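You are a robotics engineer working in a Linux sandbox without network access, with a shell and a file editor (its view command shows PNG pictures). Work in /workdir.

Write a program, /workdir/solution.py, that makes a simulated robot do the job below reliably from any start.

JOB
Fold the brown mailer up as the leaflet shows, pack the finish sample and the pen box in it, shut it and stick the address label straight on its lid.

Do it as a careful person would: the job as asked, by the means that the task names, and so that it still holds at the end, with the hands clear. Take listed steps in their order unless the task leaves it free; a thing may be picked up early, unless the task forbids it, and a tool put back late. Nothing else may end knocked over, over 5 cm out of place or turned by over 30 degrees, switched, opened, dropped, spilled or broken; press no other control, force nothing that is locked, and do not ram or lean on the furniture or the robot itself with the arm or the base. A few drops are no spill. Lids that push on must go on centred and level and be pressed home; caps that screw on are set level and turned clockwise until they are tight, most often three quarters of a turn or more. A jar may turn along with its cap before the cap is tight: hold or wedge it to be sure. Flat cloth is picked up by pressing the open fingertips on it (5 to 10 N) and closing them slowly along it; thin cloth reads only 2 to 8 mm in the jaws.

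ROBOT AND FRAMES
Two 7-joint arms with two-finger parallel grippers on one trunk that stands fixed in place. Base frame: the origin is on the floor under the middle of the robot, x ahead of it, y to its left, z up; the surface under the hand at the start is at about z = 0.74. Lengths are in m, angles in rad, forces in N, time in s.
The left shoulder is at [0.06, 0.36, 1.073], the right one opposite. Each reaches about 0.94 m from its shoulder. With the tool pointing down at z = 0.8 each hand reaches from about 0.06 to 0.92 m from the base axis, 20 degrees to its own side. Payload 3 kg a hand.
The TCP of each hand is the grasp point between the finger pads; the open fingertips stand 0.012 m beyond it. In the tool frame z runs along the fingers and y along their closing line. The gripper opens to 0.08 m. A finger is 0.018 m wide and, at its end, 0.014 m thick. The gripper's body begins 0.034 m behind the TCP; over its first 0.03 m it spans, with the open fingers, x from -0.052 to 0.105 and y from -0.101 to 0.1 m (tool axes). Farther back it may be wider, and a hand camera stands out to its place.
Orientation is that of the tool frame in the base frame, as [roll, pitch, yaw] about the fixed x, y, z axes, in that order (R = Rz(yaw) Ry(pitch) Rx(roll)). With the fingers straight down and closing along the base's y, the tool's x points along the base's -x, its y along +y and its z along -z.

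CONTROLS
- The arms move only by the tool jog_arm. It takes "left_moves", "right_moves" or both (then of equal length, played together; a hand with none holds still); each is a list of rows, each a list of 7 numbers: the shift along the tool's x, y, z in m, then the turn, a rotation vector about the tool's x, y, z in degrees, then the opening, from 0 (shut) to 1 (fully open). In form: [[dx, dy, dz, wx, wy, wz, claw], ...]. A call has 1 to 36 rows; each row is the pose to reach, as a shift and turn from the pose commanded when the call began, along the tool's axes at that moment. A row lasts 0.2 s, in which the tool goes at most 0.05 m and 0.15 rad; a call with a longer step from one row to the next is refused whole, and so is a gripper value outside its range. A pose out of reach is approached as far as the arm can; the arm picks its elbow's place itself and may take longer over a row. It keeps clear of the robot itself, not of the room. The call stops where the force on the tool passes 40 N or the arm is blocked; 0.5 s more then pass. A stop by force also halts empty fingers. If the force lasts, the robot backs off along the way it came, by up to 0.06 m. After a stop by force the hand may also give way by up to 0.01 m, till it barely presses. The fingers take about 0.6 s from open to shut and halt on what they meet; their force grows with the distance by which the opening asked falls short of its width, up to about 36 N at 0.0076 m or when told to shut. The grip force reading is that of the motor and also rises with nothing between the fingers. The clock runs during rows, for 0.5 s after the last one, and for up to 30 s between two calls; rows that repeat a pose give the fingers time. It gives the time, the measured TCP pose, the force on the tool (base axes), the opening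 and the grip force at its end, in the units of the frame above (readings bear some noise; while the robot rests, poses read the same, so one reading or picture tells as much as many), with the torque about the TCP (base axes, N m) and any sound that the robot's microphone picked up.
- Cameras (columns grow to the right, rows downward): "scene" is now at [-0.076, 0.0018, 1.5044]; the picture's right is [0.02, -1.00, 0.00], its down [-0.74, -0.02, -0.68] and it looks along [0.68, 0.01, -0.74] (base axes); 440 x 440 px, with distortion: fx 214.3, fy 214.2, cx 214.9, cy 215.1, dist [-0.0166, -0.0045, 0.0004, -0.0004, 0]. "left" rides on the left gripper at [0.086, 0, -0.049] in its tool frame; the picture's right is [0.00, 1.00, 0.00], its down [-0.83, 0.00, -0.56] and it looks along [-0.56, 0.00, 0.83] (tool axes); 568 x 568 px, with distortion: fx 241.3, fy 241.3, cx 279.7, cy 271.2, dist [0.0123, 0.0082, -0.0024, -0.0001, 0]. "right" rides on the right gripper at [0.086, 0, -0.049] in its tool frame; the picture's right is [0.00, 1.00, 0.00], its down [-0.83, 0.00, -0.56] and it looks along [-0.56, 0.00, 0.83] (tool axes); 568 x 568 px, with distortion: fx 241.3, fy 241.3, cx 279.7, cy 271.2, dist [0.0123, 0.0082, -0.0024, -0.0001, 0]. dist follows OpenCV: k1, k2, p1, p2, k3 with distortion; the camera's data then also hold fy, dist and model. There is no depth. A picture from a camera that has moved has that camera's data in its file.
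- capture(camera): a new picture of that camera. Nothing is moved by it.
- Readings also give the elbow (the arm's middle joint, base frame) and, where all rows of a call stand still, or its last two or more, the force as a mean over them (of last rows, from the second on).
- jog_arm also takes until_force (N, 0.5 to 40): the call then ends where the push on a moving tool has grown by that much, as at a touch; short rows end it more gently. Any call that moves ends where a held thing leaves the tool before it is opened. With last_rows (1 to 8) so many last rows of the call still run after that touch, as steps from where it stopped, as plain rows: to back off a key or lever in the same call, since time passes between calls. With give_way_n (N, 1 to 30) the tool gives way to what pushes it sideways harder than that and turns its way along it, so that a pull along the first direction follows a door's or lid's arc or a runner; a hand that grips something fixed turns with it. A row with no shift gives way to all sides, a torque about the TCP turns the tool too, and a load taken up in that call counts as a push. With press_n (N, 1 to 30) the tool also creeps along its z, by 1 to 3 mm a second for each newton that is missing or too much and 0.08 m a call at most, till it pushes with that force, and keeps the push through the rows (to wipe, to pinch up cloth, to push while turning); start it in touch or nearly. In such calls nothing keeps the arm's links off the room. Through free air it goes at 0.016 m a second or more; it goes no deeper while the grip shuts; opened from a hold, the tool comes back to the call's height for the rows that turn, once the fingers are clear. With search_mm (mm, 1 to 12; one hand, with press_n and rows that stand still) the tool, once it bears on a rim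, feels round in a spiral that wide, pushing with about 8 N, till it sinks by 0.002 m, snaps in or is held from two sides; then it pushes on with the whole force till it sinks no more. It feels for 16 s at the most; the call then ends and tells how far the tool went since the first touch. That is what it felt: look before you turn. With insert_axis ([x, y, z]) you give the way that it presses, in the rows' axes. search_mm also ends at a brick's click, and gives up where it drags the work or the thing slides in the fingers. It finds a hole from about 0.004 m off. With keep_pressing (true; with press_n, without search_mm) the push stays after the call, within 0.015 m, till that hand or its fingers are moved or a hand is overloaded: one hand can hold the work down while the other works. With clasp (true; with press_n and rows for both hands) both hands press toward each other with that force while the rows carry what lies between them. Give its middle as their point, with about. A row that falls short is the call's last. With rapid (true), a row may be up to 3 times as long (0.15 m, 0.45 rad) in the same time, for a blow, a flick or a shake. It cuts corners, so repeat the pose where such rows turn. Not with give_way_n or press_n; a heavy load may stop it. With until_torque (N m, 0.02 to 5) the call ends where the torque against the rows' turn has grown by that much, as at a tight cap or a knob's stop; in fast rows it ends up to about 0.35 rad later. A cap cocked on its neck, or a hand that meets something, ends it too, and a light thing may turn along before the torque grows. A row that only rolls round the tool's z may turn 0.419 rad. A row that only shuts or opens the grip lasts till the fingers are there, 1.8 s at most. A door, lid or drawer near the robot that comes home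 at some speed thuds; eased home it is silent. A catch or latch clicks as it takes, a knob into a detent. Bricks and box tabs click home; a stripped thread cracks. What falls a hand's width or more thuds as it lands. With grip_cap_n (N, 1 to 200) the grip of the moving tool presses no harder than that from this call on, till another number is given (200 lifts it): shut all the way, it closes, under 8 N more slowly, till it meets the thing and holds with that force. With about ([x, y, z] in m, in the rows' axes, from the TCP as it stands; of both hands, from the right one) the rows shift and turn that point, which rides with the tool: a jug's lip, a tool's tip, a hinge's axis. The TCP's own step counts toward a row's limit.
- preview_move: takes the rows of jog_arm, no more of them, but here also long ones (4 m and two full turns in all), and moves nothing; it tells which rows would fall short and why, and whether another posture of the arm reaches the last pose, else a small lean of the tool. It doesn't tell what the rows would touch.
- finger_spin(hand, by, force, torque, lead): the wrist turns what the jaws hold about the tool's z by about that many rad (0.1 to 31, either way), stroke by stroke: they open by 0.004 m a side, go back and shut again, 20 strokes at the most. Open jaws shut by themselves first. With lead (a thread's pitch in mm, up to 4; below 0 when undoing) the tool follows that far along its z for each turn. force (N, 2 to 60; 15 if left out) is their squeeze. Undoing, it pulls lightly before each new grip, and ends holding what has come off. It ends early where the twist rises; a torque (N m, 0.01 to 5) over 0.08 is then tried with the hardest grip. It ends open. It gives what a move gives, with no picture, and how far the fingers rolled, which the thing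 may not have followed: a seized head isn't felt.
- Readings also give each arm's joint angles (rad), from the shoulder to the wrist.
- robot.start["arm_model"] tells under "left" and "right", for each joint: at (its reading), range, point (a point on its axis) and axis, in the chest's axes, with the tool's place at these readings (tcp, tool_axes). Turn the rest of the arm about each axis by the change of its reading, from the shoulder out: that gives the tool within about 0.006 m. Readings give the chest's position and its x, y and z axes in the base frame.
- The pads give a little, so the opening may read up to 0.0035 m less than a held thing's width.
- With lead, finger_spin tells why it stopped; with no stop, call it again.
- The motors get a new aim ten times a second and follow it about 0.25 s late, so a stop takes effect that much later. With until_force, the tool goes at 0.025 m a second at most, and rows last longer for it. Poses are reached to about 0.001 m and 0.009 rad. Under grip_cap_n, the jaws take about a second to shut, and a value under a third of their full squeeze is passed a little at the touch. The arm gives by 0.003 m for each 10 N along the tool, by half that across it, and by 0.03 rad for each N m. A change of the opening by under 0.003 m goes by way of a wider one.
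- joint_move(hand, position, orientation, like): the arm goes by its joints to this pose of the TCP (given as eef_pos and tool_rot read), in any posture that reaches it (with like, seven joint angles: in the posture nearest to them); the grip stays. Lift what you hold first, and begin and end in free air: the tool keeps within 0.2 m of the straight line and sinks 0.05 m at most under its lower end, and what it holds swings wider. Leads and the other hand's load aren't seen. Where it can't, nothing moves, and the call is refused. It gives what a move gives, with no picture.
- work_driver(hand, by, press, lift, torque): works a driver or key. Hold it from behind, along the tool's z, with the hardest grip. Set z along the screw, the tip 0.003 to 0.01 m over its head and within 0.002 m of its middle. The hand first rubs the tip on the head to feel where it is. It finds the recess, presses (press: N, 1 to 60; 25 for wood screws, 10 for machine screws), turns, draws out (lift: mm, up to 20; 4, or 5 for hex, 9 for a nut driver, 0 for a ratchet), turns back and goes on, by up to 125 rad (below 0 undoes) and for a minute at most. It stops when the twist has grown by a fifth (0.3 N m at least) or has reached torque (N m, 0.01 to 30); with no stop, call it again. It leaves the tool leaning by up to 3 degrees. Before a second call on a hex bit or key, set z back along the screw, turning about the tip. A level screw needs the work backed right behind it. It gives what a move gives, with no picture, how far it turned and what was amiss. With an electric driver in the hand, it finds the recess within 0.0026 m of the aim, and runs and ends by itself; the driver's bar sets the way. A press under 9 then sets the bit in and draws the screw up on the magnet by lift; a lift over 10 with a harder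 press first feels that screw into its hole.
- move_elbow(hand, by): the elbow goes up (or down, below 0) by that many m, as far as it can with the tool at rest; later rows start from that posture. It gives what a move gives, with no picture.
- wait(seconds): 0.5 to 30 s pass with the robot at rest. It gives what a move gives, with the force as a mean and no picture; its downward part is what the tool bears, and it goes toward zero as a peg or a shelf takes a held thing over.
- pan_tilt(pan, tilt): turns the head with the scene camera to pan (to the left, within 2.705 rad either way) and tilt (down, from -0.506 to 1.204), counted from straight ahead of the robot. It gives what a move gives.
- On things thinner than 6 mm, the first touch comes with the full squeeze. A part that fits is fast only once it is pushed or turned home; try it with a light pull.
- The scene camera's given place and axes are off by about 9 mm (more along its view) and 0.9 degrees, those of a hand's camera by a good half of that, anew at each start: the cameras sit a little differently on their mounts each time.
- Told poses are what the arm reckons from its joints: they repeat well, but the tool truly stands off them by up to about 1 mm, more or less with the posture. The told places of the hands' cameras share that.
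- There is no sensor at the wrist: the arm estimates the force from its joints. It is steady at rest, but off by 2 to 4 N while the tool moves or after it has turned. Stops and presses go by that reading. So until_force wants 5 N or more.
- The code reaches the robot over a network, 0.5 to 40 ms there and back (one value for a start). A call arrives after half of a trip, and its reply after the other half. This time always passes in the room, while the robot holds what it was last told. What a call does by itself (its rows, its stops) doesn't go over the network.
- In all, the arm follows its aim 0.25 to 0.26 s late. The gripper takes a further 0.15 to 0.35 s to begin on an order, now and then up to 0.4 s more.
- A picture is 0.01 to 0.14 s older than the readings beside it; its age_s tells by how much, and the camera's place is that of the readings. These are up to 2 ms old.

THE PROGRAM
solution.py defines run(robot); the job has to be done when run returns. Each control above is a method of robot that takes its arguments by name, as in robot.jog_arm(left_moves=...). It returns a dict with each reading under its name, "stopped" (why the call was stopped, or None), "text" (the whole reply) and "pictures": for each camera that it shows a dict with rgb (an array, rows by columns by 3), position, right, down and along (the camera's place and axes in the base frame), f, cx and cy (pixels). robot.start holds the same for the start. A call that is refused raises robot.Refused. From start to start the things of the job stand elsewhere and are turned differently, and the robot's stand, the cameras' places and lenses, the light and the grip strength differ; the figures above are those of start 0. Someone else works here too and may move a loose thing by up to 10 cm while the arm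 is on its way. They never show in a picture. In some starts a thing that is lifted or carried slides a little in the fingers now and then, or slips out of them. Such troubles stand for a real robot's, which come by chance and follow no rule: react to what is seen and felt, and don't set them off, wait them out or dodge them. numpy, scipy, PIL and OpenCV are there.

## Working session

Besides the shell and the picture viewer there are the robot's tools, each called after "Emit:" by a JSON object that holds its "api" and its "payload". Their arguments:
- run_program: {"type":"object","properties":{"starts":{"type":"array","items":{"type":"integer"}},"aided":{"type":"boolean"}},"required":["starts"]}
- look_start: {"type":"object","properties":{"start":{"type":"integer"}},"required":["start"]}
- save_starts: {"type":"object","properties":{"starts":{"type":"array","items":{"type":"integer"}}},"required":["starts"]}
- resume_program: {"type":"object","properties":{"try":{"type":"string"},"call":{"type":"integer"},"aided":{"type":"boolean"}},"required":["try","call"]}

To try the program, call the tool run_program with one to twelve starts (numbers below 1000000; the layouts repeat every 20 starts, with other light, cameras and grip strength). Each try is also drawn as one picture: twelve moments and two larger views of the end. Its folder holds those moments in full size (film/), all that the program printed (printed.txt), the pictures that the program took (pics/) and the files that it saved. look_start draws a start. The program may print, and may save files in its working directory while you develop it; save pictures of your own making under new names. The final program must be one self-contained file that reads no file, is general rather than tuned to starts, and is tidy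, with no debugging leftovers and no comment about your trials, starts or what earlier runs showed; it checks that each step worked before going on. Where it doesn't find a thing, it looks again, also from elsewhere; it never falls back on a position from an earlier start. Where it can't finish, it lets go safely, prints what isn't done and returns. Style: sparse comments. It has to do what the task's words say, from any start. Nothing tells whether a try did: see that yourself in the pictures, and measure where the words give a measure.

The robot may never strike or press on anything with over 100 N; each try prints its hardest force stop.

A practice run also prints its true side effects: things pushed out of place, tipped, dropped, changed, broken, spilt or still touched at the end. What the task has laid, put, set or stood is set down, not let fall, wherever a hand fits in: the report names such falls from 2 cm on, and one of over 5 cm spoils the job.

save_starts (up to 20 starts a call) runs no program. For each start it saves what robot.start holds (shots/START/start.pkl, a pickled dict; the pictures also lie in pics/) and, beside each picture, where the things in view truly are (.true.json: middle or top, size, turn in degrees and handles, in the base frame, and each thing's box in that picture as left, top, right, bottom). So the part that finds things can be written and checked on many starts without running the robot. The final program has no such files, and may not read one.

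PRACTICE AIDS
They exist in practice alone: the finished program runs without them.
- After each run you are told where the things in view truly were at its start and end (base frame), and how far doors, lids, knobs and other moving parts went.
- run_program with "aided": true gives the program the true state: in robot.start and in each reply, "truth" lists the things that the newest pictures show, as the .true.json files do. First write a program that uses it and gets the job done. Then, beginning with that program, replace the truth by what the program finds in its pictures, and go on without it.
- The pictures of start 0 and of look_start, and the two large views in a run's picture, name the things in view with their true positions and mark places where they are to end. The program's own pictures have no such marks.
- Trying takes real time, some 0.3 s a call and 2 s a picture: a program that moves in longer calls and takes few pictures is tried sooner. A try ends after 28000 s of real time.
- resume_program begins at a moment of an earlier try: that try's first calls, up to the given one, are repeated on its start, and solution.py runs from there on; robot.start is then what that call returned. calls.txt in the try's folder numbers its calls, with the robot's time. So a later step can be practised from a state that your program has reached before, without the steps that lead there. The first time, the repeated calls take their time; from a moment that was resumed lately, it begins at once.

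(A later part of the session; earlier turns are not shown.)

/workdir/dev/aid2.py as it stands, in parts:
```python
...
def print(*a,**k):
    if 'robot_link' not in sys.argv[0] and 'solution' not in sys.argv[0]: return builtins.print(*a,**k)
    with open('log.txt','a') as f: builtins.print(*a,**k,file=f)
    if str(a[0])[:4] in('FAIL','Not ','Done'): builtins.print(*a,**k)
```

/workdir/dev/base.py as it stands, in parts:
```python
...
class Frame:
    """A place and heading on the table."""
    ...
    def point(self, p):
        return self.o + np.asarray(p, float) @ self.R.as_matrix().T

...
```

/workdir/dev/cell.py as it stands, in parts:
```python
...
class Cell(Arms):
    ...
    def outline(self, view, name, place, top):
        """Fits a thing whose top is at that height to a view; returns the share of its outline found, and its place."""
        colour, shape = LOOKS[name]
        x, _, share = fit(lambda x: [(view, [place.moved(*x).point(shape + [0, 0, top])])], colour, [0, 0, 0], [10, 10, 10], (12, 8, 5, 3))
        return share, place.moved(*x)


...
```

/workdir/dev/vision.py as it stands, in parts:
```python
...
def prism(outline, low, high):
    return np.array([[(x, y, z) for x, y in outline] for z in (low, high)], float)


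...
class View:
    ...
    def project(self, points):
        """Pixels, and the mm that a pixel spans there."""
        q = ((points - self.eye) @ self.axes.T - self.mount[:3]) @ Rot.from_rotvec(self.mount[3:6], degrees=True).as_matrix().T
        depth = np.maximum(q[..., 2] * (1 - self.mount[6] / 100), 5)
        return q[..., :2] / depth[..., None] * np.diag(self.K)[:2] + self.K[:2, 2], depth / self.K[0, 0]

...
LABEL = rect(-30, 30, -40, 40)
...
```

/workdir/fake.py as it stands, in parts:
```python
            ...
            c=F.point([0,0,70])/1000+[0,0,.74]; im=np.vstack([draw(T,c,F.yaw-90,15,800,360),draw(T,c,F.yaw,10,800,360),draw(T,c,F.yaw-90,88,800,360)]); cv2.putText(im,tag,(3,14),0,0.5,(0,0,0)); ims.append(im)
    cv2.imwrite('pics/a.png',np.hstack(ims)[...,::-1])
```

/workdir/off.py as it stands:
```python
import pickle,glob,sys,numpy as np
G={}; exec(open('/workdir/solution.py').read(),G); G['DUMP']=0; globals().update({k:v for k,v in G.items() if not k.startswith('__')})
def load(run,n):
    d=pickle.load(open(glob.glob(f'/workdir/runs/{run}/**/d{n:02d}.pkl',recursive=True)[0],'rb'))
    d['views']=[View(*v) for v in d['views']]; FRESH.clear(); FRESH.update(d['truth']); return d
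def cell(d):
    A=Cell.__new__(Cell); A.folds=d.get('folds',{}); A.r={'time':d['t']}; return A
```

Emit:
{"api": "run_program", "payload": {"starts": [20,21,24,27,28,32,35], "aided": true}}

```text
start 20: the program ran to its end; ended at 106 s after 63 calls; force stops 0; side effects: none; picture: runs/078_start20/film.png
truly, at the start (base frame, m): brown mailer middle [0.529, 0.032, 0.741], turned -169.0 degrees; finish sample middle [0.5, 0.256, 0.748], turned -172.0 degrees; brown mailer inside top [0.53, 0.028, 0.743], turned -169.0 degrees; pen box middle [0.533, 0.404, 0.748], turned 164.0 degrees; address label middle [0.673, -0.309, 0.815], turned -107.0 degrees; brown mailer tuck flap middle [0.576, -0.199, 0.741], turned to -0.0 degrees (shut 90.0, open 0.0); brown mailer lid middle [0.561, -0.125, 0.741], turned to -0.0 degrees (shut 90.0, open 0.0); brown mailer left lid wing middle [0.653, -0.107, 0.741], turned to 0.0 degrees (shut 90.0, open 0.0); brown mailer right lid wing middle [0.47, -0.144, 0.741], turned to 0.0 degrees (shut 90.0, open 0.0); brown mailer back wall middle [0.546, -0.047, 0.741], turned to -0.0 degrees (shut 90.0, open 0.0); label feeder middle [0.715, -0.322, 0.777], turned -107.0 degrees; brown mailer left back ear middle [0.646, -0.026, 0.741], turned to 0.0 degrees (shut 90.0, open 0.0); brown mailer right back ear middle [0.445, -0.066, 0.741], turned to 0.0 degrees (shut 90.0, open 0.0); brown mailer left front ear middle [0.614, 0.13, 0.741], turned to -0.0 degrees (shut 90.0, open 0.0); brown mailer left outer wall middle [0.64, 0.055, 0.741], turned to -0.0 degrees (shut 90.0, open 0.0); brown mailer left wall top middle [0.672, 0.061, 0.741], turned to -0.0 degrees (shut 90.0, open 0.0)
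truly, at the end (base frame, m): brown mailer middle [0.421, 0.084, 0.742], turned -92.0 degrees; finish sample middle [0.646, 0.495, 0.748], turned -180.0 degrees; brown mailer inside top [0.425, 0.083, 0.743], turned -92.0 degrees; pen box middle [0.666, 0.494, 0.765], turned -90.0 degrees; address label middle [0.673, -0.309, 0.815], turned -107.0 degrees; brown mailer left wall top middle [0.426, 0.229, 0.742], turned to -0.3 degrees (shut 90.0, open 0.0); brown mailer right wall top middle [0.416, -0.062, 0.742], turned to -0.2 degrees (shut 90.0, open 0.0); brown mailer right inner wall middle [0.415, -0.094, 0.742], turned to 0.2 degrees (shut 90.0, open 0.0); brown mailer left inner wall middle [0.427, 0.261, 0.742], turned to 0.3 degrees (shut 90.0, open 0.0); brown mailer left outer wall middle [0.425, 0.196, 0.742], turned to 0.0 degrees (shut 90.0, open 0.0); brown mailer right outer wall middle [0.417, -0.029, 0.742], turned to 0.0 degrees (shut 90.0, open 0.0); brown mailer left front ear middle [0.345, 0.188, 0.742], turned to 0.1 degrees (shut 90.0, open 0.0); brown mailer right back ear middle [0.497, -0.021, 0.742], turned to 0.1 degrees (shut 90.0, open 0.0); brown mailer left back ear middle [0.504, 0.183, 0.742], turned to 0.2 degrees (shut 90.0, open 0.0); brown mailer right front ear middle [0.338, -0.016, 0.742], turned to 0.6 degrees (shut 90.0, open 0.0); brown mailer front wall middle [0.34, 0.086, 0.742], turned to 0.1 degrees (shut 90.0, open 0.0)
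truly, parts that move: brown mailer tuck flap turns from 90 (shut) to 0 (open) degrees: -0 at the start, -0 to 0.2 on the way, 0.2 at the end; brown mailer lid turns from 90 (shut) to 0 (open) degrees: -0 at the start, -0 to -0 on the way, 0 at the end; brown mailer left lid wing turns from 90 (shut) to 0 (open) degrees: 0 at the start, 0 to 0.3 on the way, 0.3 at the end; brown mailer right lid wing turns from 90 (shut) to 0 (open) degrees: 0 at the start, -0.1 to 0.2 on the way, 0 at the end; brown mailer back wall turns from 90 (shut) to 0 (open) degrees: -0 at the start, -0.1 to -0 on the way, -0 at the end; brown mailer left back ear turns from 90 (shut) to 0 (open) degrees: 0 at the start, 0 to 0.2 on the way, 0.2 at the end; brown mailer right back ear turns from 90 (shut) to 0 (open) degrees: 0 at the start, 0 to 0.1 on the way, 0.1 at the end; brown mailer left front ear turns from 90 (shut) to 0 (open) degrees: -0 at the start, -0 to 0.2 on the way, 0.1 at the end

start 21: the program ran to its end; ended at 36 s after 23 calls; force stops 0; side effects: none; picture: runs/078_start21/film.png
truly, at the start (base frame, m): brown mailer middle [0.505, -0.067, 0.741], turned -94.0 degrees; finish sample middle [0.55, 0.23, 0.748], turned -93.0 degrees; brown mailer inside top [0.509, -0.067, 0.743], turned -94.0 degrees; pen box middle [0.737, 0.15, 0.748], turned 17.0 degrees; address label middle [0.598, -0.364, 0.815], turned -58.0 degrees; label feeder middle [0.635, -0.341, 0.777], turned -58.0 degrees; brown mailer left inner wall middle [0.518, 0.11, 0.741], turned to -0.0 degrees (shut 90.0, open 0.0); brown mailer right back ear middle [0.578, -0.175, 0.741], turned to 0.0 degrees (shut 90.0, open 0.0); brown mailer right inner wall middle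 [0.493, -0.244, 0.741], turned to -0.0 degrees (shut 90.0, open 0.0); brown mailer right lid wing middle [0.659, -0.172, 0.741], turned to 0.0 degrees (shut 90.0, open 0.0); brown mailer right wall top middle [0.495, -0.213, 0.741], turned to -0.0 degrees (shut 90.0, open 0.0); brown mailer left wall top middle [0.516, 0.078, 0.741], turned to -0.0 degrees (shut 90.0, open 0.0); brown mailer right outer wall middle [0.497, -0.18, 0.741], turned to -0.0 degrees (shut 90.0, open 0.0); brown mailer left back ear middle [0.592, 0.03, 0.741], turned to 0.0 degrees (shut 90.0, open 0.0); brown mailer left outer wall middle [0.513, 0.046, 0.741], turned to -0.0 degrees (shut 90.0, open 0.0); brown mailer left lid wing middle [0.672, 0.015, 0.741], turned to 0.0 degrees (shut 90.0, open 0.0)
truly, at the end (base frame, m): brown mailer middle [0.505, -0.067, 0.741], turned -94.0 degrees; finish sample middle [0.55, 0.23, 0.748], turned -93.0 degrees; brown mailer inside top [0.509, -0.067, 0.743], turned -94.0 degrees; pen box middle [0.737, 0.15, 0.748], turned 17.0 degrees; address label middle [0.598, -0.364, 0.815], turned -58.0 degrees; brown mailer left wall top middle [0.516, 0.078, 0.741], turned to -0.0 degrees (shut 90.0, open 0.0); brown mailer left outer wall middle [0.513, 0.046, 0.741], turned to -0.0 degrees (shut 90.0, open 0.0); brown mailer left inner wall middle [0.518, 0.11, 0.741], turned to -0.0 degrees (shut 90.0, open 0.0); brown mailer left back ear middle [0.592, 0.03, 0.741], turned to 0.0 degrees (shut 90.0, open 0.0); brown mailer left front ear middle [0.433, 0.041, 0.741], turned to -0.0 degrees (shut 90.0, open 0.0); brown mailer left lid wing middle [0.672, 0.015, 0.741], turned to 0.0 degrees (shut 90.0, open 0.0); brown mailer back wall middle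 [0.586, -0.073, 0.741], turned to -0.0 degrees (shut 90.0, open 0.0); brown mailer front wall middle [0.425, -0.061, 0.741], turned to 0.0 degrees (shut 90.0, open 0.0); brown mailer right outer wall middle [0.497, -0.18, 0.741], turned to -0.0 degrees (shut 90.0, open 0.0); brown mailer right back ear middle [0.578, -0.175, 0.741], turned to 0.0 degrees (shut 90.0, open 0.0); brown mailer lid middle [0.665, -0.078, 0.741], turned to -0.0 degrees (shut 90.0, open 0.0)
truly, parts that move: brown mailer left inner wall turns from 90 (shut) to 0 (open) degrees: -0 at the start, -0 to -0 on the way, -0 at the end; brown mailer right back ear turns from 90 (shut) to 0 (open) degrees: 0 at the start, 0 to 0 on the way, 0 at the end; brown mailer right inner wall turns from 90 (shut) to 0 (open) degrees: -0 at the start, -0 to -0 on the way, -0 at the end; brown mailer right lid wing turns from 90 (shut) to 0 (open) degrees: 0 at the start, 0 to 0 on the way, 0 at the end; brown mailer right wall top turns from 90 (shut) to 0 (open) degrees: -0 at the start, -0 to -0 on the way, -0 at the end; brown mailer left wall top turns from 90 (shut) to 0 (open) degrees: -0 at the start, -0 to -0 on the way, -0 at the end; brown mailer right outer wall turns from 90 (shut) to 0 (open) degrees: -0 at the start, -0 to -0 on the way, -0 at the end; brown mailer left back ear turns from 90 (shut) to 0 (open) degrees: 0 at the start, 0 to 0 on the way, 0 at the end
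FAILED a move was cut short: out of reach

start 24: the program ran to its end; ended at 68 s after 45 calls; force stops 0; side effects: none; picture: runs/078_start24/film.png
truly, at the start (base frame, m): brown mailer middle [0.389, 0.091, 0.741], turned -73.0 degrees; finish sample middle [0.409, 0.392, 0.748], turned -152.0 degrees; brown mailer inside top [0.393, 0.092, 0.743], turned -73.0 degrees; pen box middle [0.626, 0.314, 0.748], turned 13.0 degrees; address label middle [0.594, -0.272, 0.815], turned -68.0 degrees; brown mailer right wall top middle [0.431, -0.049, 0.741], turned to -0.0 degrees (shut 90.0, open 0.0); brown mailer right outer wall middle [0.421, -0.018, 0.741], turned to -0.0 degrees (shut 90.0, open 0.0); brown mailer right inner wall middle [0.44, -0.08, 0.741], turned to -0.0 degrees (shut 90.0, open 0.0); brown mailer right front ear middle [0.342, -0.03, 0.741], turned to -0.0 degrees (shut 90.0, open 0.0); brown mailer left lid wing middle [0.517, 0.226, 0.741], turned to 0.0 degrees (shut 90.0, open 0.0); brown mailer right back ear middle [0.495, 0.015, 0.741], turned to 0.0 degrees (shut 90.0, open 0.0); brown mailer left back ear middle [0.436, 0.212, 0.741], turned to 0.0 degrees (shut 90.0, open 0.0); brown mailer front wall middle [0.312, 0.068, 0.741], turned to 0.0 degrees (shut 90.0, open 0.0); brown mailer left inner wall middle [0.339, 0.261, 0.741], turned to -0.0 degrees (shut 90.0, open 0.0); brown mailer left wall top middle [0.348, 0.231, 0.741], turned to -0.0 degrees (shut 90.0, open 0.0); brown mailer left outer wall middle [0.357, 0.199, 0.741], turned to -0.0 degrees (shut 90.0, open 0.0)
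truly, at the end (base frame, m): brown mailer middle [0.369, 0.079, 0.742], turned -89.0 degrees; finish sample middle [0.589, 0.451, 0.748], turned 180.0 degrees; brown mailer inside top [0.373, 0.079, 0.743], turned -89.0 degrees; pen box middle [0.608, 0.452, 0.765], turned 90.0 degrees; address label middle [0.594, -0.272, 0.815], turned -68.0 degrees; brown mailer right wall top middle [0.373, -0.067, 0.742], turned to 0.5 degrees (shut 90.0, open 0.0); brown mailer left wall top middle [0.366, 0.225, 0.742], turned to -0.4 degrees (shut 90.0, open 0.0); brown mailer right inner wall middle [0.373, -0.099, 0.742], turned to -0.0 degrees (shut 90.0, open 0.0); brown mailer left inner wall middle [0.365, 0.257, 0.742], turned to 0.4 degrees (shut 90.0, open 0.0); brown mailer right outer wall middle [0.372, -0.034, 0.742], turned to 0.1 degrees (shut 90.0, open 0.0); brown mailer left outer wall middle [0.367, 0.192, 0.742], turned to -0.0 degrees (shut 90.0, open 0.0); brown mailer left back ear middle [0.446, 0.184, 0.742], turned to 0.0 degrees (shut 90.0, open 0.0); brown mailer right back ear middle [0.451, -0.021, 0.742], turned to 0.0 degrees (shut 90.0, open 0.0); brown mailer right front ear middle [0.292, -0.025, 0.742], turned to 0.1 degrees (shut 90.0, open 0.0); brown mailer left front ear middle [0.287, 0.18, 0.742], turned to 0.0 degrees (shut 90.0, open 0.0); brown mailer left lid wing middle [0.528, 0.176, 0.742], turned to 0.0 degrees (shut 90.0, open 0.0)
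truly, parts that move: brown mailer right wall top turns from 90 (shut) to 0 (open) degrees: -0 at the start, -0 to 0.5 on the way, 0.5 at the end; brown mailer right outer wall turns from 90 (shut) to 0 (open) degrees: -0 at the start, -0 to 0.1 on the way, 0.1 at the end; brown mailer right inner wall turns from 90 (shut) to 0 (open) degrees: -0 at the start, -0 to -0 on the way, -0 at the end; brown mailer right front ear turns from 90 (shut) to 0 (open) degrees: -0 at the start, -0 to 0.1 on the way, 0.1 at the end; brown mailer left lid wing turns from 90 (shut) to 0 (open) degrees: 0 at the start, 0 to 0 on the way, 0 at the end; brown mailer right back ear turns from 90 (shut) to 0 (open) degrees: 0 at the start, 0 to 0 on the way, 0 at the end; brown mailer left back ear turns from 90 (shut) to 0 (open) degrees: 0 at the start, 0 to 0 on the way, 0 at the end; brown mailer front wall turns from 90 (shut) to 0 (open) degrees: 0 at the start, 0 to 0 on the way, 0 at the end

start 27: the program ran to its end; ended at 97 s after 61 calls; force stops 0; side effects: none; picture: runs/078_start27/film.png
truly, at the start (base frame, m): brown mailer middle [0.432, -0.129, 0.741], turned -109.0 degrees; finish sample middle [0.466, 0.269, 0.748], turned -96.0 degrees; brown mailer inside top [0.435, -0.13, 0.743], turned -109.0 degrees; pen box middle [0.683, 0.149, 0.748], turned 141.0 degrees; address label middle [0.609, -0.353, 0.815], turned -118.0 degrees; brown mailer left inner wall middle [0.489, 0.04, 0.741], turned to -0.0 degrees (shut 90.0, open 0.0); brown mailer left wall top middle [0.478, 0.01, 0.741], turned to -0.0 degrees (shut 90.0, open 0.0); label feeder middle [0.647, -0.373, 0.777], turned -118.0 degrees; brown mailer left outer wall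 middle [0.468, -0.022, 0.741], turned to -0.0 degrees (shut 90.0, open 0.0); brown mailer right lid wing middle [0.554, -0.269, 0.741], turned to 0.0 degrees (shut 90.0, open 0.0); brown mailer left front ear middle [0.389, -0.006, 0.741], turned to -0.0 degrees (shut 90.0, open 0.0); brown mailer left back ear middle [0.54, -0.057, 0.741], turned to 0.0 degrees (shut 90.0, open 0.0); brown mailer lid middle [0.583, -0.18, 0.741], turned to -0.0 degrees (shut 90.0, open 0.0); brown mailer tuck flap middle [0.655, -0.204, 0.741], turned to -0.0 degrees (shut 90.0, open 0.0); brown mailer right back ear middle [0.474, -0.251, 0.741], turned to 0.0 degrees (shut 90.0, open 0.0); brown mailer back wall middle [0.508, -0.155, 0.741], turned to -0.0 degrees (shut 90.0, open 0.0)
truly, at the end (base frame, m): brown mailer middle [0.368, 0.079, 0.742], turned -90.0 degrees; finish sample middle [0.591, 0.45, 0.748], turned 180.0 degrees; brown mailer inside top [0.372, 0.079, 0.743], turned -90.0 degrees; pen box middle [0.611, 0.449, 0.765], turned -90.0 degrees; address label middle [0.609, -0.353, 0.815], turned -118.0 degrees; brown mailer left wall top middle [0.369, 0.225, 0.742], turned to 0.5 degrees (shut 90.0, open 0.0); brown mailer right wall top middle [0.366, -0.066, 0.742], turned to -0.3 degrees (shut 90.0, open 0.0); brown mailer left inner wall middle [0.369, 0.257, 0.742], turned to -0.0 degrees (shut 90.0, open 0.0); brown mailer right inner wall middle [0.366, -0.098, 0.742], turned to 0.4 degrees (shut 90.0, open 0.0); brown mailer left outer wall middle [0.368, 0.192, 0.742], turned to 0.0 degrees (shut 90.0, open 0.0); brown mailer right outer wall middle [0.367, -0.034, 0.742], turned to 0.0 degrees (shut 90.0, open 0.0); brown mailer right back ear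 middle [0.446, -0.024, 0.742], turned to 0.0 degrees (shut 90.0, open 0.0); brown mailer left back ear middle [0.448, 0.181, 0.742], turned to 0.1 degrees (shut 90.0, open 0.0); brown mailer left front ear middle [0.289, 0.182, 0.742], turned to 0.0 degrees (shut 90.0, open 0.0); brown mailer right front ear middle [0.287, -0.022, 0.742], turned to 0.0 degrees (shut 90.0, open 0.0); brown mailer right lid wing middle [0.527, -0.015, 0.742], turned to 0.0 degrees (shut 90.0, open 0.0)
truly, parts that move: brown mailer left inner wall turns from 90 (shut) to 0 (open) degrees: -0 at the start, -0 to -0 on the way, -0 at the end; brown mailer left wall top turns from 90 (shut) to 0 (open) degrees: -0 at the start, -0 to 0.5 on the way, 0.5 at the end; brown mailer left outer wall turns from 90 (shut) to 0 (open) degrees: -0 at the start, -0.1 to -0 on the way, 0 at the end; brown mailer right lid wing turns from 90 (shut) to 0 (open) degrees: 0 at the start, 0 to 0 on the way, 0 at the end; brown mailer left front ear turns from 90 (shut) to 0 (open) degrees: -0 at the start, -0 to -0 on the way, 0 at the end; brown mailer left back ear turns from 90 (shut) to 0 (open) degrees: 0 at the start, 0 to 0.1 on the way, 0.1 at the end; brown mailer lid turns from 90 (shut) to 0 (open) degrees: -0 at the start, -0 to -0 on the way, -0 at the end; brown mailer tuck flap turns from 90 (shut) to 0 (open) degrees: -0 at the start, -0 to -0 on the way, -0 at the end

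start 28: the program ran to its end; ended at 90 s after 53 calls; force stops 0; side effects: none; picture: runs/078_start28/film.png
truly, at the start (base frame, m): brown mailer middle [0.437, 0.114, 0.741], turned -88.0 degrees; finish sample middle [0.316, 0.323, 0.748], turned -167.0 degrees; brown mailer inside top [0.441, 0.114, 0.743], turned -88.0 degrees; pen box middle [0.512, 0.422, 0.748], turned 5.0 degrees; address label middle [0.455, -0.362, 0.815], turned -57.0 degrees; brown mailer right wall top middle [0.441, -0.032, 0.741], turned to -0.0 degrees (shut 90.0, open 0.0); brown mailer right inner wall middle [0.442, -0.064, 0.741], turned to -0.0 degrees (shut 90.0, open 0.0); brown mailer right outer wall middle [0.44, 0.001, 0.741], turned to -0.0 degrees (shut 90.0, open 0.0); brown mailer right front ear middle [0.361, 0.009, 0.741], turned to -0.0 degrees (shut 90.0, open 0.0); brown mailer right back ear middle [0.52, 0.014, 0.741], turned to 0.0 degrees (shut 90.0, open 0.0); brown mailer front wall middle [0.356, 0.111, 0.741], turned to 0.0 degrees (shut 90.0, open 0.0); brown mailer back wall middle [0.518, 0.116, 0.741], turned to -0.0 degrees (shut 90.0, open 0.0); brown mailer left inner wall middle [0.431, 0.292, 0.741], turned to -0.0 degrees (shut 90.0, open 0.0); brown mailer right lid wing middle [0.6, 0.025, 0.741], turned to 0.0 degrees (shut 90.0, open 0.0); brown mailer left wall top middle [0.432, 0.26, 0.741], turned to -0.0 degrees (shut 90.0, open 0.0); brown mailer left back ear middle [0.513, 0.219, 0.741], turned to 0.0 degrees (shut 90.0, open 0.0)
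truly, at the end (base frame, m): brown mailer middle [0.319, 0.081, 0.742], turned -90.0 degrees; finish sample middle [0.647, 0.451, 0.748], turned -180.0 degrees; brown mailer inside top [0.323, 0.081, 0.743], turned -90.0 degrees; address label middle [0.455, -0.362, 0.815], turned -57.0 degrees; brown mailer left back ear middle [0.399, 0.184, 0.742], turned to 0.0 degrees (shut 90.0, open 0.0); brown mailer right back ear middle [0.398, -0.021, 0.742], turned to 0.0 degrees (shut 90.0, open 0.0); brown mailer left wall top middle [0.32, 0.227, 0.742], turned to -0.3 degrees (shut 90.0, open 0.0); brown mailer right wall top middle [0.319, -0.064, 0.742], turned to 0.5 degrees (shut 90.0, open 0.0); brown mailer right inner wall middle [0.319, -0.096, 0.742], turned to -0.0 degrees (shut 90.0, open 0.0); brown mailer left inner wall middle [0.32, 0.259, 0.742], turned to 0.3 degrees (shut 90.0, open 0.0); brown mailer left outer wall middle [0.319, 0.194, 0.742], turned to -0.0 degrees (shut 90.0, open 0.0); brown mailer right outer wall middle [0.319, -0.032, 0.742], turned to -0.0 degrees (shut 90.0, open 0.0); brown mailer left lid wing middle [0.48, 0.174, 0.742], turned to 0.0 degrees (shut 90.0, open 0.0); brown mailer right lid wing middle [0.48, -0.013, 0.742], turned to 0.0 degrees (shut 90.0, open 0.0); brown mailer left front ear middle [0.24, 0.184, 0.742], turned to 0.0 degrees (shut 90.0, open 0.0); brown mailer right front ear middle [0.239, -0.021, 0.742], turned to 0.0 degrees (shut 90.0, open 0.0)
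truly, parts that move: brown mailer right wall top turns from 90 (shut) to 0 (open) degrees: -0 at the start, -0 to 0.5 on the way, 0.5 at the end; brown mailer right inner wall turns from 90 (shut) to 0 (open) degrees: -0 at the start, -0 to -0 on the way, -0 at the end; brown mailer right outer wall turns from 90 (shut) to 0 (open) degrees: -0 at the start, -0.1 to -0 on the way, -0 at the end; brown mailer right front ear turns from 90 (shut) to 0 (open) degrees: -0 at the start, -0 to -0 on the way, 0 at the end; brown mailer right back ear turns from 90 (shut) to 0 (open) degrees: 0 at the start, 0 to 0 on the way, 0 at the end; brown mailer front wall turns from 90 (shut) to 0 (open) degrees: 0 at the start, 0 to 0.1 on the way, 0.1 at the end; brown mailer back wall turns from 90 (shut) to 0 (open) degrees: -0 at the start, -0 to -0 on the way, -0 at the end; brown mailer left inner wall turns from 90 (shut) to 0 (open) degrees: -0 at the start, -0 to 0.4 on the way, 0.3 at the end

start 32: the program ran to its end; ended at 88 s after 54 calls; force stops 0; side effects: none; picture: runs/078_start32/film.png
truly, at the start (base frame, m): brown mailer middle [0.501, -0.041, 0.741], turned -118.0 degrees; finish sample middle [0.344, 0.233, 0.748], turned -120.0 degrees; brown mailer inside top [0.505, -0.043, 0.743], turned -118.0 degrees; pen box middle [0.528, 0.238, 0.748], turned 122.0 degrees; address label middle [0.547, -0.362, 0.815], turned -56.0 degrees; brown mailer right back ear middle [0.523, -0.169, 0.741], turned to 0.0 degrees (shut 90.0, open 0.0); brown mailer right outer wall middle [0.448, -0.141, 0.741], turned to -0.0 degrees (shut 90.0, open 0.0); brown mailer right lid wing middle [0.599, -0.199, 0.741], turned to 0.0 degrees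 (shut 90.0, open 0.0); brown mailer right wall top middle [0.432, -0.17, 0.741], turned to -0.0 degrees (shut 90.0, open 0.0); label feeder middle [0.583, -0.338, 0.777], turned -56.0 degrees; brown mailer right inner wall middle [0.417, -0.198, 0.741], turned to -0.0 degrees (shut 90.0, open 0.0); brown mailer back wall middle [0.573, -0.079, 0.741], turned to -0.0 degrees (shut 90.0, open 0.0); brown mailer left inner wall middle [0.585, 0.116, 0.741], turned to -0.0 degrees (shut 90.0, open 0.0); brown mailer lid middle [0.643, -0.116, 0.741], turned to -0.0 degrees (shut 90.0, open 0.0); brown mailer right front ear middle [0.383, -0.094, 0.741], turned to -0.0 degrees (shut 90.0, open 0.0); brown mailer left wall top middle [0.57, 0.088, 0.741], turned to -0.0 degrees (shut 90.0, open 0.0)
truly, at the end (base frame, m): brown mailer middle [0.366, 0.08, 0.742], turned -91.0 degrees; finish sample middle [0.589, 0.45, 0.748], turned 180.0 degrees; brown mailer inside top [0.37, 0.08, 0.743], turned -91.0 degrees; pen box middle [0.608, 0.451, 0.765], turned -90.0 degrees; address label middle [0.547, -0.362, 0.815], turned -56.0 degrees; brown mailer right wall top middle [0.364, -0.066, 0.742], turned to -0.4 degrees (shut 90.0, open 0.0); brown mailer left wall top middle [0.368, 0.225, 0.742], turned to -0.2 degrees (shut 90.0, open 0.0); brown mailer right inner wall middle [0.364, -0.098, 0.742], turned to 0.4 degrees (shut 90.0, open 0.0); brown mailer left inner wall middle [0.369, 0.257, 0.742], turned to 0.2 degrees (shut 90.0, open 0.0); brown mailer right outer wall middle [0.365, -0.033, 0.742], turned to -0.0 degrees (shut 90.0, open 0.0); brown mailer left outer wall middle [0.368, 0.193, 0.742], turned to -0.0 degrees (shut 90.0, open 0.0); brown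 mailer right back ear middle [0.444, -0.024, 0.742], turned to 0.0 degrees (shut 90.0, open 0.0); brown mailer left back ear middle [0.447, 0.181, 0.742], turned to 0.0 degrees (shut 90.0, open 0.0); brown mailer left front ear middle [0.288, 0.183, 0.742], turned to 0.0 degrees (shut 90.0, open 0.0); brown mailer right front ear middle [0.285, -0.022, 0.742], turned to 0.0 degrees (shut 90.0, open 0.0); brown mailer right lid wing middle [0.526, -0.016, 0.742], turned to 0.0 degrees (shut 90.0, open 0.0)
truly, parts that move: brown mailer right back ear turns from 90 (shut) to 0 (open) degrees: 0 at the start, 0 to 0 on the way, 0 at the end; brown mailer right outer wall turns from 90 (shut) to 0 (open) degrees: -0 at the start, -0 to -0 on the way, -0 at the end; brown mailer right lid wing turns from 90 (shut) to 0 (open) degrees: 0 at the start, 0 to 0 on the way, 0 at the end; brown mailer right wall top turns from 90 (shut) to 0 (open) degrees: -0 at the start, -0.4 to -0 on the way, -0.4 at the end; brown mailer right inner wall turns from 90 (shut) to 0 (open) degrees: -0 at the start, -0 to 0.4 on the way, 0.4 at the end; brown mailer back wall turns from 90 (shut) to 0 (open) degrees: -0 at the start, -0 to -0 on the way, -0 at the end; brown mailer left inner wall turns from 90 (shut) to 0 (open) degrees: -0 at the start, -0 to 0.3 on the way, 0.2 at the end; brown mailer lid turns from 90 (shut) to 0 (open) degrees: -0 at the start, -0 to -0 on the way, -0 at the end

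start 35: the program ran to its end; ended at 145 s after 86 calls; force stops 0; side effects: none; picture: runs/078_start35/film.png
truly, at the start (base frame, m): brown mailer middle [0.503, 0.001, 0.741], turned 60.0 degrees; finish sample middle [0.521, 0.348, 0.748], turned 60.0 degrees; brown mailer inside top [0.5, 0.003, 0.743], turned 60.0 degrees; pen box middle [0.739, 0.062, 0.748], turned -72.0 degrees; address label middle [0.499, -0.349, 0.815], turned -97.0 degrees; label feeder middle [0.541, -0.355, 0.777], turned -97.0 degrees; brown mailer left front ear middle [0.521, -0.127, 0.741], turned to -0.0 degrees (shut 90.0, open 0.0); brown mailer left inner wall middle [0.415, -0.153, 0.741], turned to -0.0 degrees (shut 90.0, open 0.0); brown mailer left wall top middle [0.431, -0.125, 0.741], turned to -0.0 degrees (shut 90.0, open 0.0); brown mailer left outer wall middle [0.447, -0.097, 0.741], turned to -0.0 degrees (shut 90.0, open 0.0); brown mailer front wall middle [0.573, -0.039, 0.741], turned to 0.0 degrees (shut 90.0, open 0.0); brown mailer left back ear middle [0.383, -0.048, 0.741], turned to 0.0 degrees (shut 90.0, open 0.0); brown mailer right inner wall middle [0.592, 0.155, 0.741], turned to -0.0 degrees (shut 90.0, open 0.0); brown mailer right wall top middle [0.576, 0.128, 0.741], turned to -0.0 degrees (shut 90.0, open 0.0); brown mailer right outer wall middle [0.56, 0.099, 0.741], turned to -0.0 degrees (shut 90.0, open 0.0); brown mailer right back ear middle [0.486, 0.13, 0.741], turned to 0.0 degrees (shut 90.0, open 0.0)
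truly, at the end (base frame, m): brown mailer middle [0.418, 0.079, 0.742], turned -90.0 degrees; finish sample middle [0.591, 0.449, 0.748], turned 0.0 degrees; brown mailer inside top [0.422, 0.079, 0.743], turned -90.0 degrees; pen box middle [0.61, 0.451, 0.765], turned 90.0 degrees; address label middle [0.499, -0.349, 0.815], turned -97.0 degrees; brown mailer right wall top middle [0.419, -0.067, 0.742], turned to 0.7 degrees (shut 90.0, open 0.0); brown mailer left wall top middle [0.418, 0.225, 0.742], turned to -0.2 degrees (shut 90.0, open 0.0); brown mailer right inner wall middle [0.419, -0.098, 0.742], turned to 0.2 degrees (shut 90.0, open 0.0); brown mailer left inner wall middle [0.417, 0.257, 0.742], turned to 0.2 degrees (shut 90.0, open 0.0); brown mailer right outer wall middle [0.419, -0.034, 0.742], turned to -0.0 degrees (shut 90.0, open 0.0); brown mailer left outer wall middle [0.418, 0.192, 0.742], turned to 0.0 degrees (shut 90.0, open 0.0); brown mailer left back ear middle [0.497, 0.182, 0.742], turned to 0.0 degrees (shut 90.0, open 0.0); brown mailer right back ear middle [0.498, -0.023, 0.742], turned to 0.1 degrees (shut 90.0, open 0.0); brown mailer right front ear middle [0.339, -0.023, 0.742], turned to 0.0 degrees (shut 90.0, open 0.0); brown mailer left front ear middle [0.338, 0.181, 0.742], turned to 0.0 degrees (shut 90.0, open 0.0); brown mailer left lid wing middle [0.578, 0.173, 0.742], turned to 0.2 degrees (shut 90.0, open 0.0)
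truly, parts that move: brown mailer left front ear turns from 90 (shut) to 0 (open) degrees: -0 at the start, -0 to -0 on the way, 0 at the end; brown mailer left inner wall turns from 90 (shut) to 0 (open) degrees: -0 at the start, -0 to 0.3 on the way, 0.2 at the end; brown mailer left wall top turns from 90 (shut) to 0 (open) degrees: -0 at the start, -0.3 to -0 on the way, -0.2 at the end; brown mailer left outer wall turns from 90 (shut) to 0 (open) degrees: -0 at the start, -0.1 to 0.1 on the way, 0 at the end; brown mailer front wall turns from 90 (shut) to 0 (open) degrees: 0 at the start, 0 to 0 on the way, 0 at the end; brown mailer left back ear turns from 90 (shut) to 0 (open) degrees: 0 at the start, 0 to 0 on the way, 0 at the end; brown mailer right inner wall turns from 90 (shut) to 0 (open) degrees: -0 at the start, -0 to 0.3 on the way, 0.2 at the end; brown mailer right wall top turns from 90 (shut) to 0 (open) degrees: -0 at the start, -0.2 to 0.7 on the way, 0.7 at the end
```

```bash
cd /workdir; ./lg 078_start21; for s in 20 24 27 28 32 35; do echo "# $s"; ./lg 078_start$s | grep -E "held|untw|^\[|STOP|REF|heard|== s3" | tr '\n' ';' | cut -c1-600; echo; done
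```

```text
== s0 [0.1,0.2,0.1,2.0,-0.0,0.9,0.2] [0.1,0.1,0.0,2.1,-0.0,1.0,0.1] t=0.0
survey 0.98 [9.6, -22.5, 2.0, 1.4, 0.2, 6.2, -0.5, -0.1, 0.0, 0.0, -0.7, 1.9, -2.8, -2.2, 0.2, -0.0, -0.3, -0.1, -0.7]
edge 346.0 [5.1, 13.5, -20.9, 0.0, -0.0, -0.0, -0.0, -0.5]
fin(541 228 -90) pen(736 150 18) add(315 -676 -138)
== s1 [0.4,0.2,0.1,2.1,-0.0,0.8,1.4] [0.2,0.0,0.1,2.4,0.0,0.8,1.1] t=8.4
add 0.55 0.56 top 75 (600 -364 -58) err 1.9 0.4 0.2
add 0.54 0.59 top 75 (600 -363 -58) err 1.8 0.6 0.3
STOP 35.4 None ['row 15 (row 15: the arm would meet the other arm; short by 0.006 m and 0.035 rad)'] [[0.41, 0.155, 0.15, 2.152, -0.037, 0.836, 1.367], [0.382, 0.023, 0.1
FAILED a move was cut short: out of reach
# 20
   fin held t=22 -1 0 9 0 0;   fin held t=25 -0 0 12 -0 0;   pen held t=38 -0 0 9 0 0;   fin held t=42 -0 20 38 -90 0;   fin held t=43 -1 20 28 -90 0;== s3 [0.2,0.0,0.1,2.6,0.2,0.7,0.4] [0.3,0.2,0.4,2.4,0.2,0.7,0.8] t=105.4;

# 24
   fin held t=22 1 -0 9 0 0;   pen held t=37 -0 -0 9 0 0;   fin held t=40 1 19 37 -90 0;   fin held t=41 1 19 28 -90 0;== s3 [0.3,-0.1,0.0,2.8,0.2,0.7,0.4] [0.5,0.1,0.2,2.5,0.3,0.7,0.7] t=68.0;

# 27
   fin held t=22 -1 -0 9 0 0;   pen held t=49 -1 -0 9 0 0;   fin held t=53 -1 20 38 -90 0;   fin held t=54 -1 20 28 -90 0;== s3 [-0.1,-0.1,0.5,2.8,0.3,0.7,0.4] [0.2,0.1,0.5,2.5,0.2,0.7,0.8] t=96.5;

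# 28
   fin held t=34 -2 0 9 1 0;untwist left [-2.33, -0.88, 2.121, 1.988, 1.0, 0.895, -0.768] [-1.545, -0.192, 1.506, 2.187, 0.229, 0.977, -0.166];[-0.295, -0.009, 0.293, 2.192, 0.007, 0.955, -0.003];   pen held t=56 -0 0 9 -0 0;   fin held t=60 -1 20 38 -90 0;   fin held t=61 -1 20 28 -90 0;== s3 [-0.1,-0.1,0.4,2.8,0.3,0.7,0.4] [0.5,0.1,0.2,2.5,0.3,0.7,0.7] t=89.9;

# 32
   fin held t=22 1 0 9 -1 0;   pen held t=38 -1 0 10 0 0;   fin held t=43 0 18 38 -90 0;   fin held t=44 0 19 28 -90 0;== s3 [-0.4,-0.1,0.7,2.8,0.3,0.7,0.3] [0.3,0.1,0.3,2.5,0.2,0.7,0.7] t=87.4;

# 35
   fin held t=22 -0 -0 9 -0 0;   pen held t=52 -1 -0 10 -1 0;   fin held t=57 1 19 38 -90 0;   fin held t=58 1 19 29 -90 0;== s3 [0.1,-0.0,0.2,2.7,0.2,0.7,0.4] [0.3,0.2,0.4,2.4,0.2,0.7,0.7] t=145.2;
```

```bash
cd /workdir && grep -h "^add" runs/07[78]*/log.txt runs/07[78]*/*/log.txt 2>/dev/null | cut -c1-60; grep -h "^fin(" runs/078*/log.txt runs/078*/*/log.txt 2>/dev/null; python - <<'E'
from off import *
ims=[]
for run in ('078_start21','078_start20'):
    d=load(run,1); v=d['views'][0]; I=Frame(*d['I']); px=v.project(I.point([0,0,75]))[0].astype(int)
    sl=np.s_[px[1]-100:px[1]+100,px[0]-100:px[0]+100]
    L=v.light[sl]; ims+= [np.clip(v.rgb[sl],0,255), np.repeat(((L-L.min())/(L.max()-L.min())*255)[...,None],3,2)]; print(L.min(),L.max())
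cv2.imwrite('pics/a.png',cv2.resize(np.hstack(ims),None,fx=1.5,fy=1.5)[...,::-1])
E
```

```text
add 0.53 0.99 top 75 (474 -264 -69) err -0.6 -0.3 0.8
add 0.53 0.84 top 75 (456 -361 -57) err 1.2 0.9 0.0
add 0.56 0.91 top 75 (674 -309 -107) err 0.7 0.0 0.3
add 0.55 0.56 top 75 (600 -364 -58) err 1.9 0.4 0.2
add 0.54 0.59 top 75 (600 -363 -58) err 1.8 0.6 0.3
add 0.61 0.99 top 75 (595 -272 -68) err 1.1 0.4 0.2
add 0.63 0.91 top 75 (609 -353 -118) err -0.0 0.5 0.3
add 0.27 0.55 top 75 (449 -584 -90) err -6.0 -221.8 -33.1
add 0.52 0.84 top 75 (455 -362 -57) err -0.2 -0.1 0.2
add 0.55 0.77 top 75 (547 -361 -55) err 0.2 1.4 0.9
add 0.58 0.93 top 75 (499 -350 -97) err -0.5 -0.6 -0.0
fin(495 252 -174) pen(534 402 162) add(672 -310 -108)
fin(541 228 -90) pen(736 150 18) add(315 -676 -138)
fin(403 390 -150) pen(622 315 12) add(594 -268 -72)
fin(459 267 -102) pen(687 150 138) add(606 -352 -114)
fin(311 318 -168) pen(506 420 6) add(300 -661 -174)
fin(335 228 -120) pen(524 237 126) add(546 -361 -54)
fin(516 339 -120) pen(738 63 -72) add(495 -346 -102)Traceback (most recent call last):
  File "<stdin>", line 4, in <module>
TypeError: Frame() argument after * must be an iterable, not int
```

View /workdir/pics/a.png

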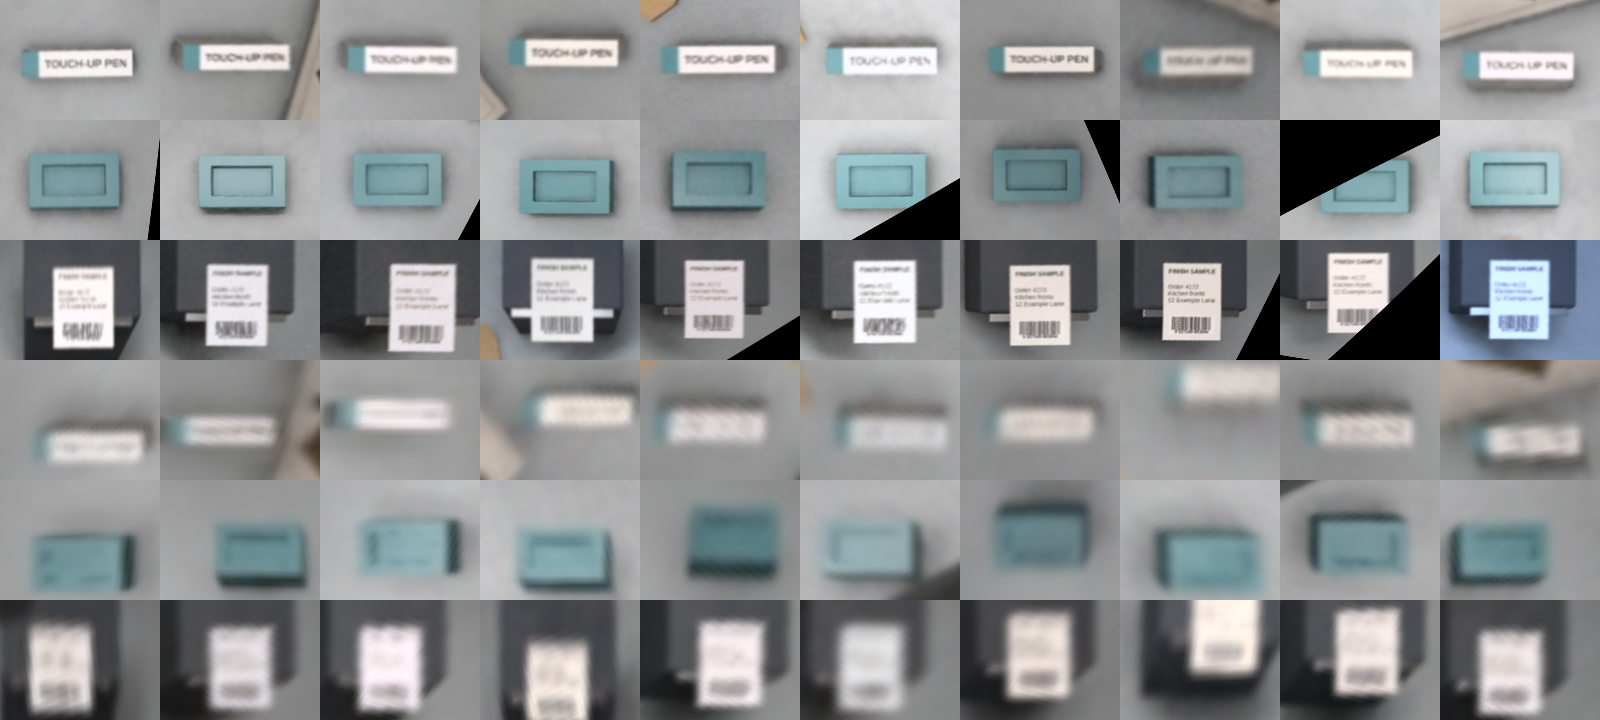

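```bash
cd /workdir && python - <<'E'
from off import *
ims=[]
for run,n in (('078_start21',2),('078_start32',1)):
    d=load(run,n); v=d['views'][0]; I=Frame(*d['I']); px=v.project(I.point([0,0,75]))[0].astype(int)
    sl=np.s_[px[1]-80:px[1]+80,px[0]-80:px[0]+80]
    L=v.light[sl]; C=(v.project(I.point(prism(LABEL,75,75)[0]))[0]-px+80.5)*2-.5
    for im in (np.clip(v.rgb[sl],0,255), np.repeat(((L-L.min())/(L.max()-L.min())*255)[...,None],3,2)):
        im=cv2.resize(im.astype(np.uint8),None,fx=2,fy=2); cv2.polylines(im,[C.round().astype(np.int32)],True,(255,0,0)); ims.append(im)
    print(d['truth']['address label'],v.mount.round(1))
    for top in (69,72,75,78,81,84): s,P=cell(d).outline(v,'address label',I,top); print(top,round(s,2),P.o.round(1))
cv2.imwrite('pics/a.png',np.hstack(ims)[...,::-1])
E
```

```text
{'name': 'address label', 'centre': [0.598, -0.364, 0.815], 'size': [0.06, 0.08, 0.0], 'yaw': -58.0, 'tilt': 0, 'foot_top_z': [0.815, 0.816]} [ 1.9 -2.8 -2.2  0.2 -0.  -0.3 -0.1 -0.7]
69 0.5 [ 601.4 -364.9    0. ]
72 0.5 [ 600.7 -364.2    0. ]
75 0.56 [ 599.9 -363.6    0. ]
78 0.99 [ 599.2 -362.8    0. ]
81 0.99 [ 598.9 -361.4    0. ]
84 0.78 [ 597.8 -360.3    0. ]
{'name': 'address label', 'centre': [0.547, -0.362, 0.815], 'size': [0.06, 0.08, 0.0], 'yaw': -56.0, 'tilt': 0, 'foot_top_z': [0.815, 0.816]} [-0.4 -1.5 -6.1  0.4  0.  -0.2 -0.  -0.6]
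69 0.5 [ 548.7 -361.8    0. ]
72 0.5 [ 548.  -361.2    0. ]
75 0.77 [ 547.2 -360.6    0. ]
78 0.99 [ 546.7 -359.7    0. ]
81 0.99 [ 546.4 -358.3    0. ]
84 0.78 [ 545.3 -357.3    0. ]
```

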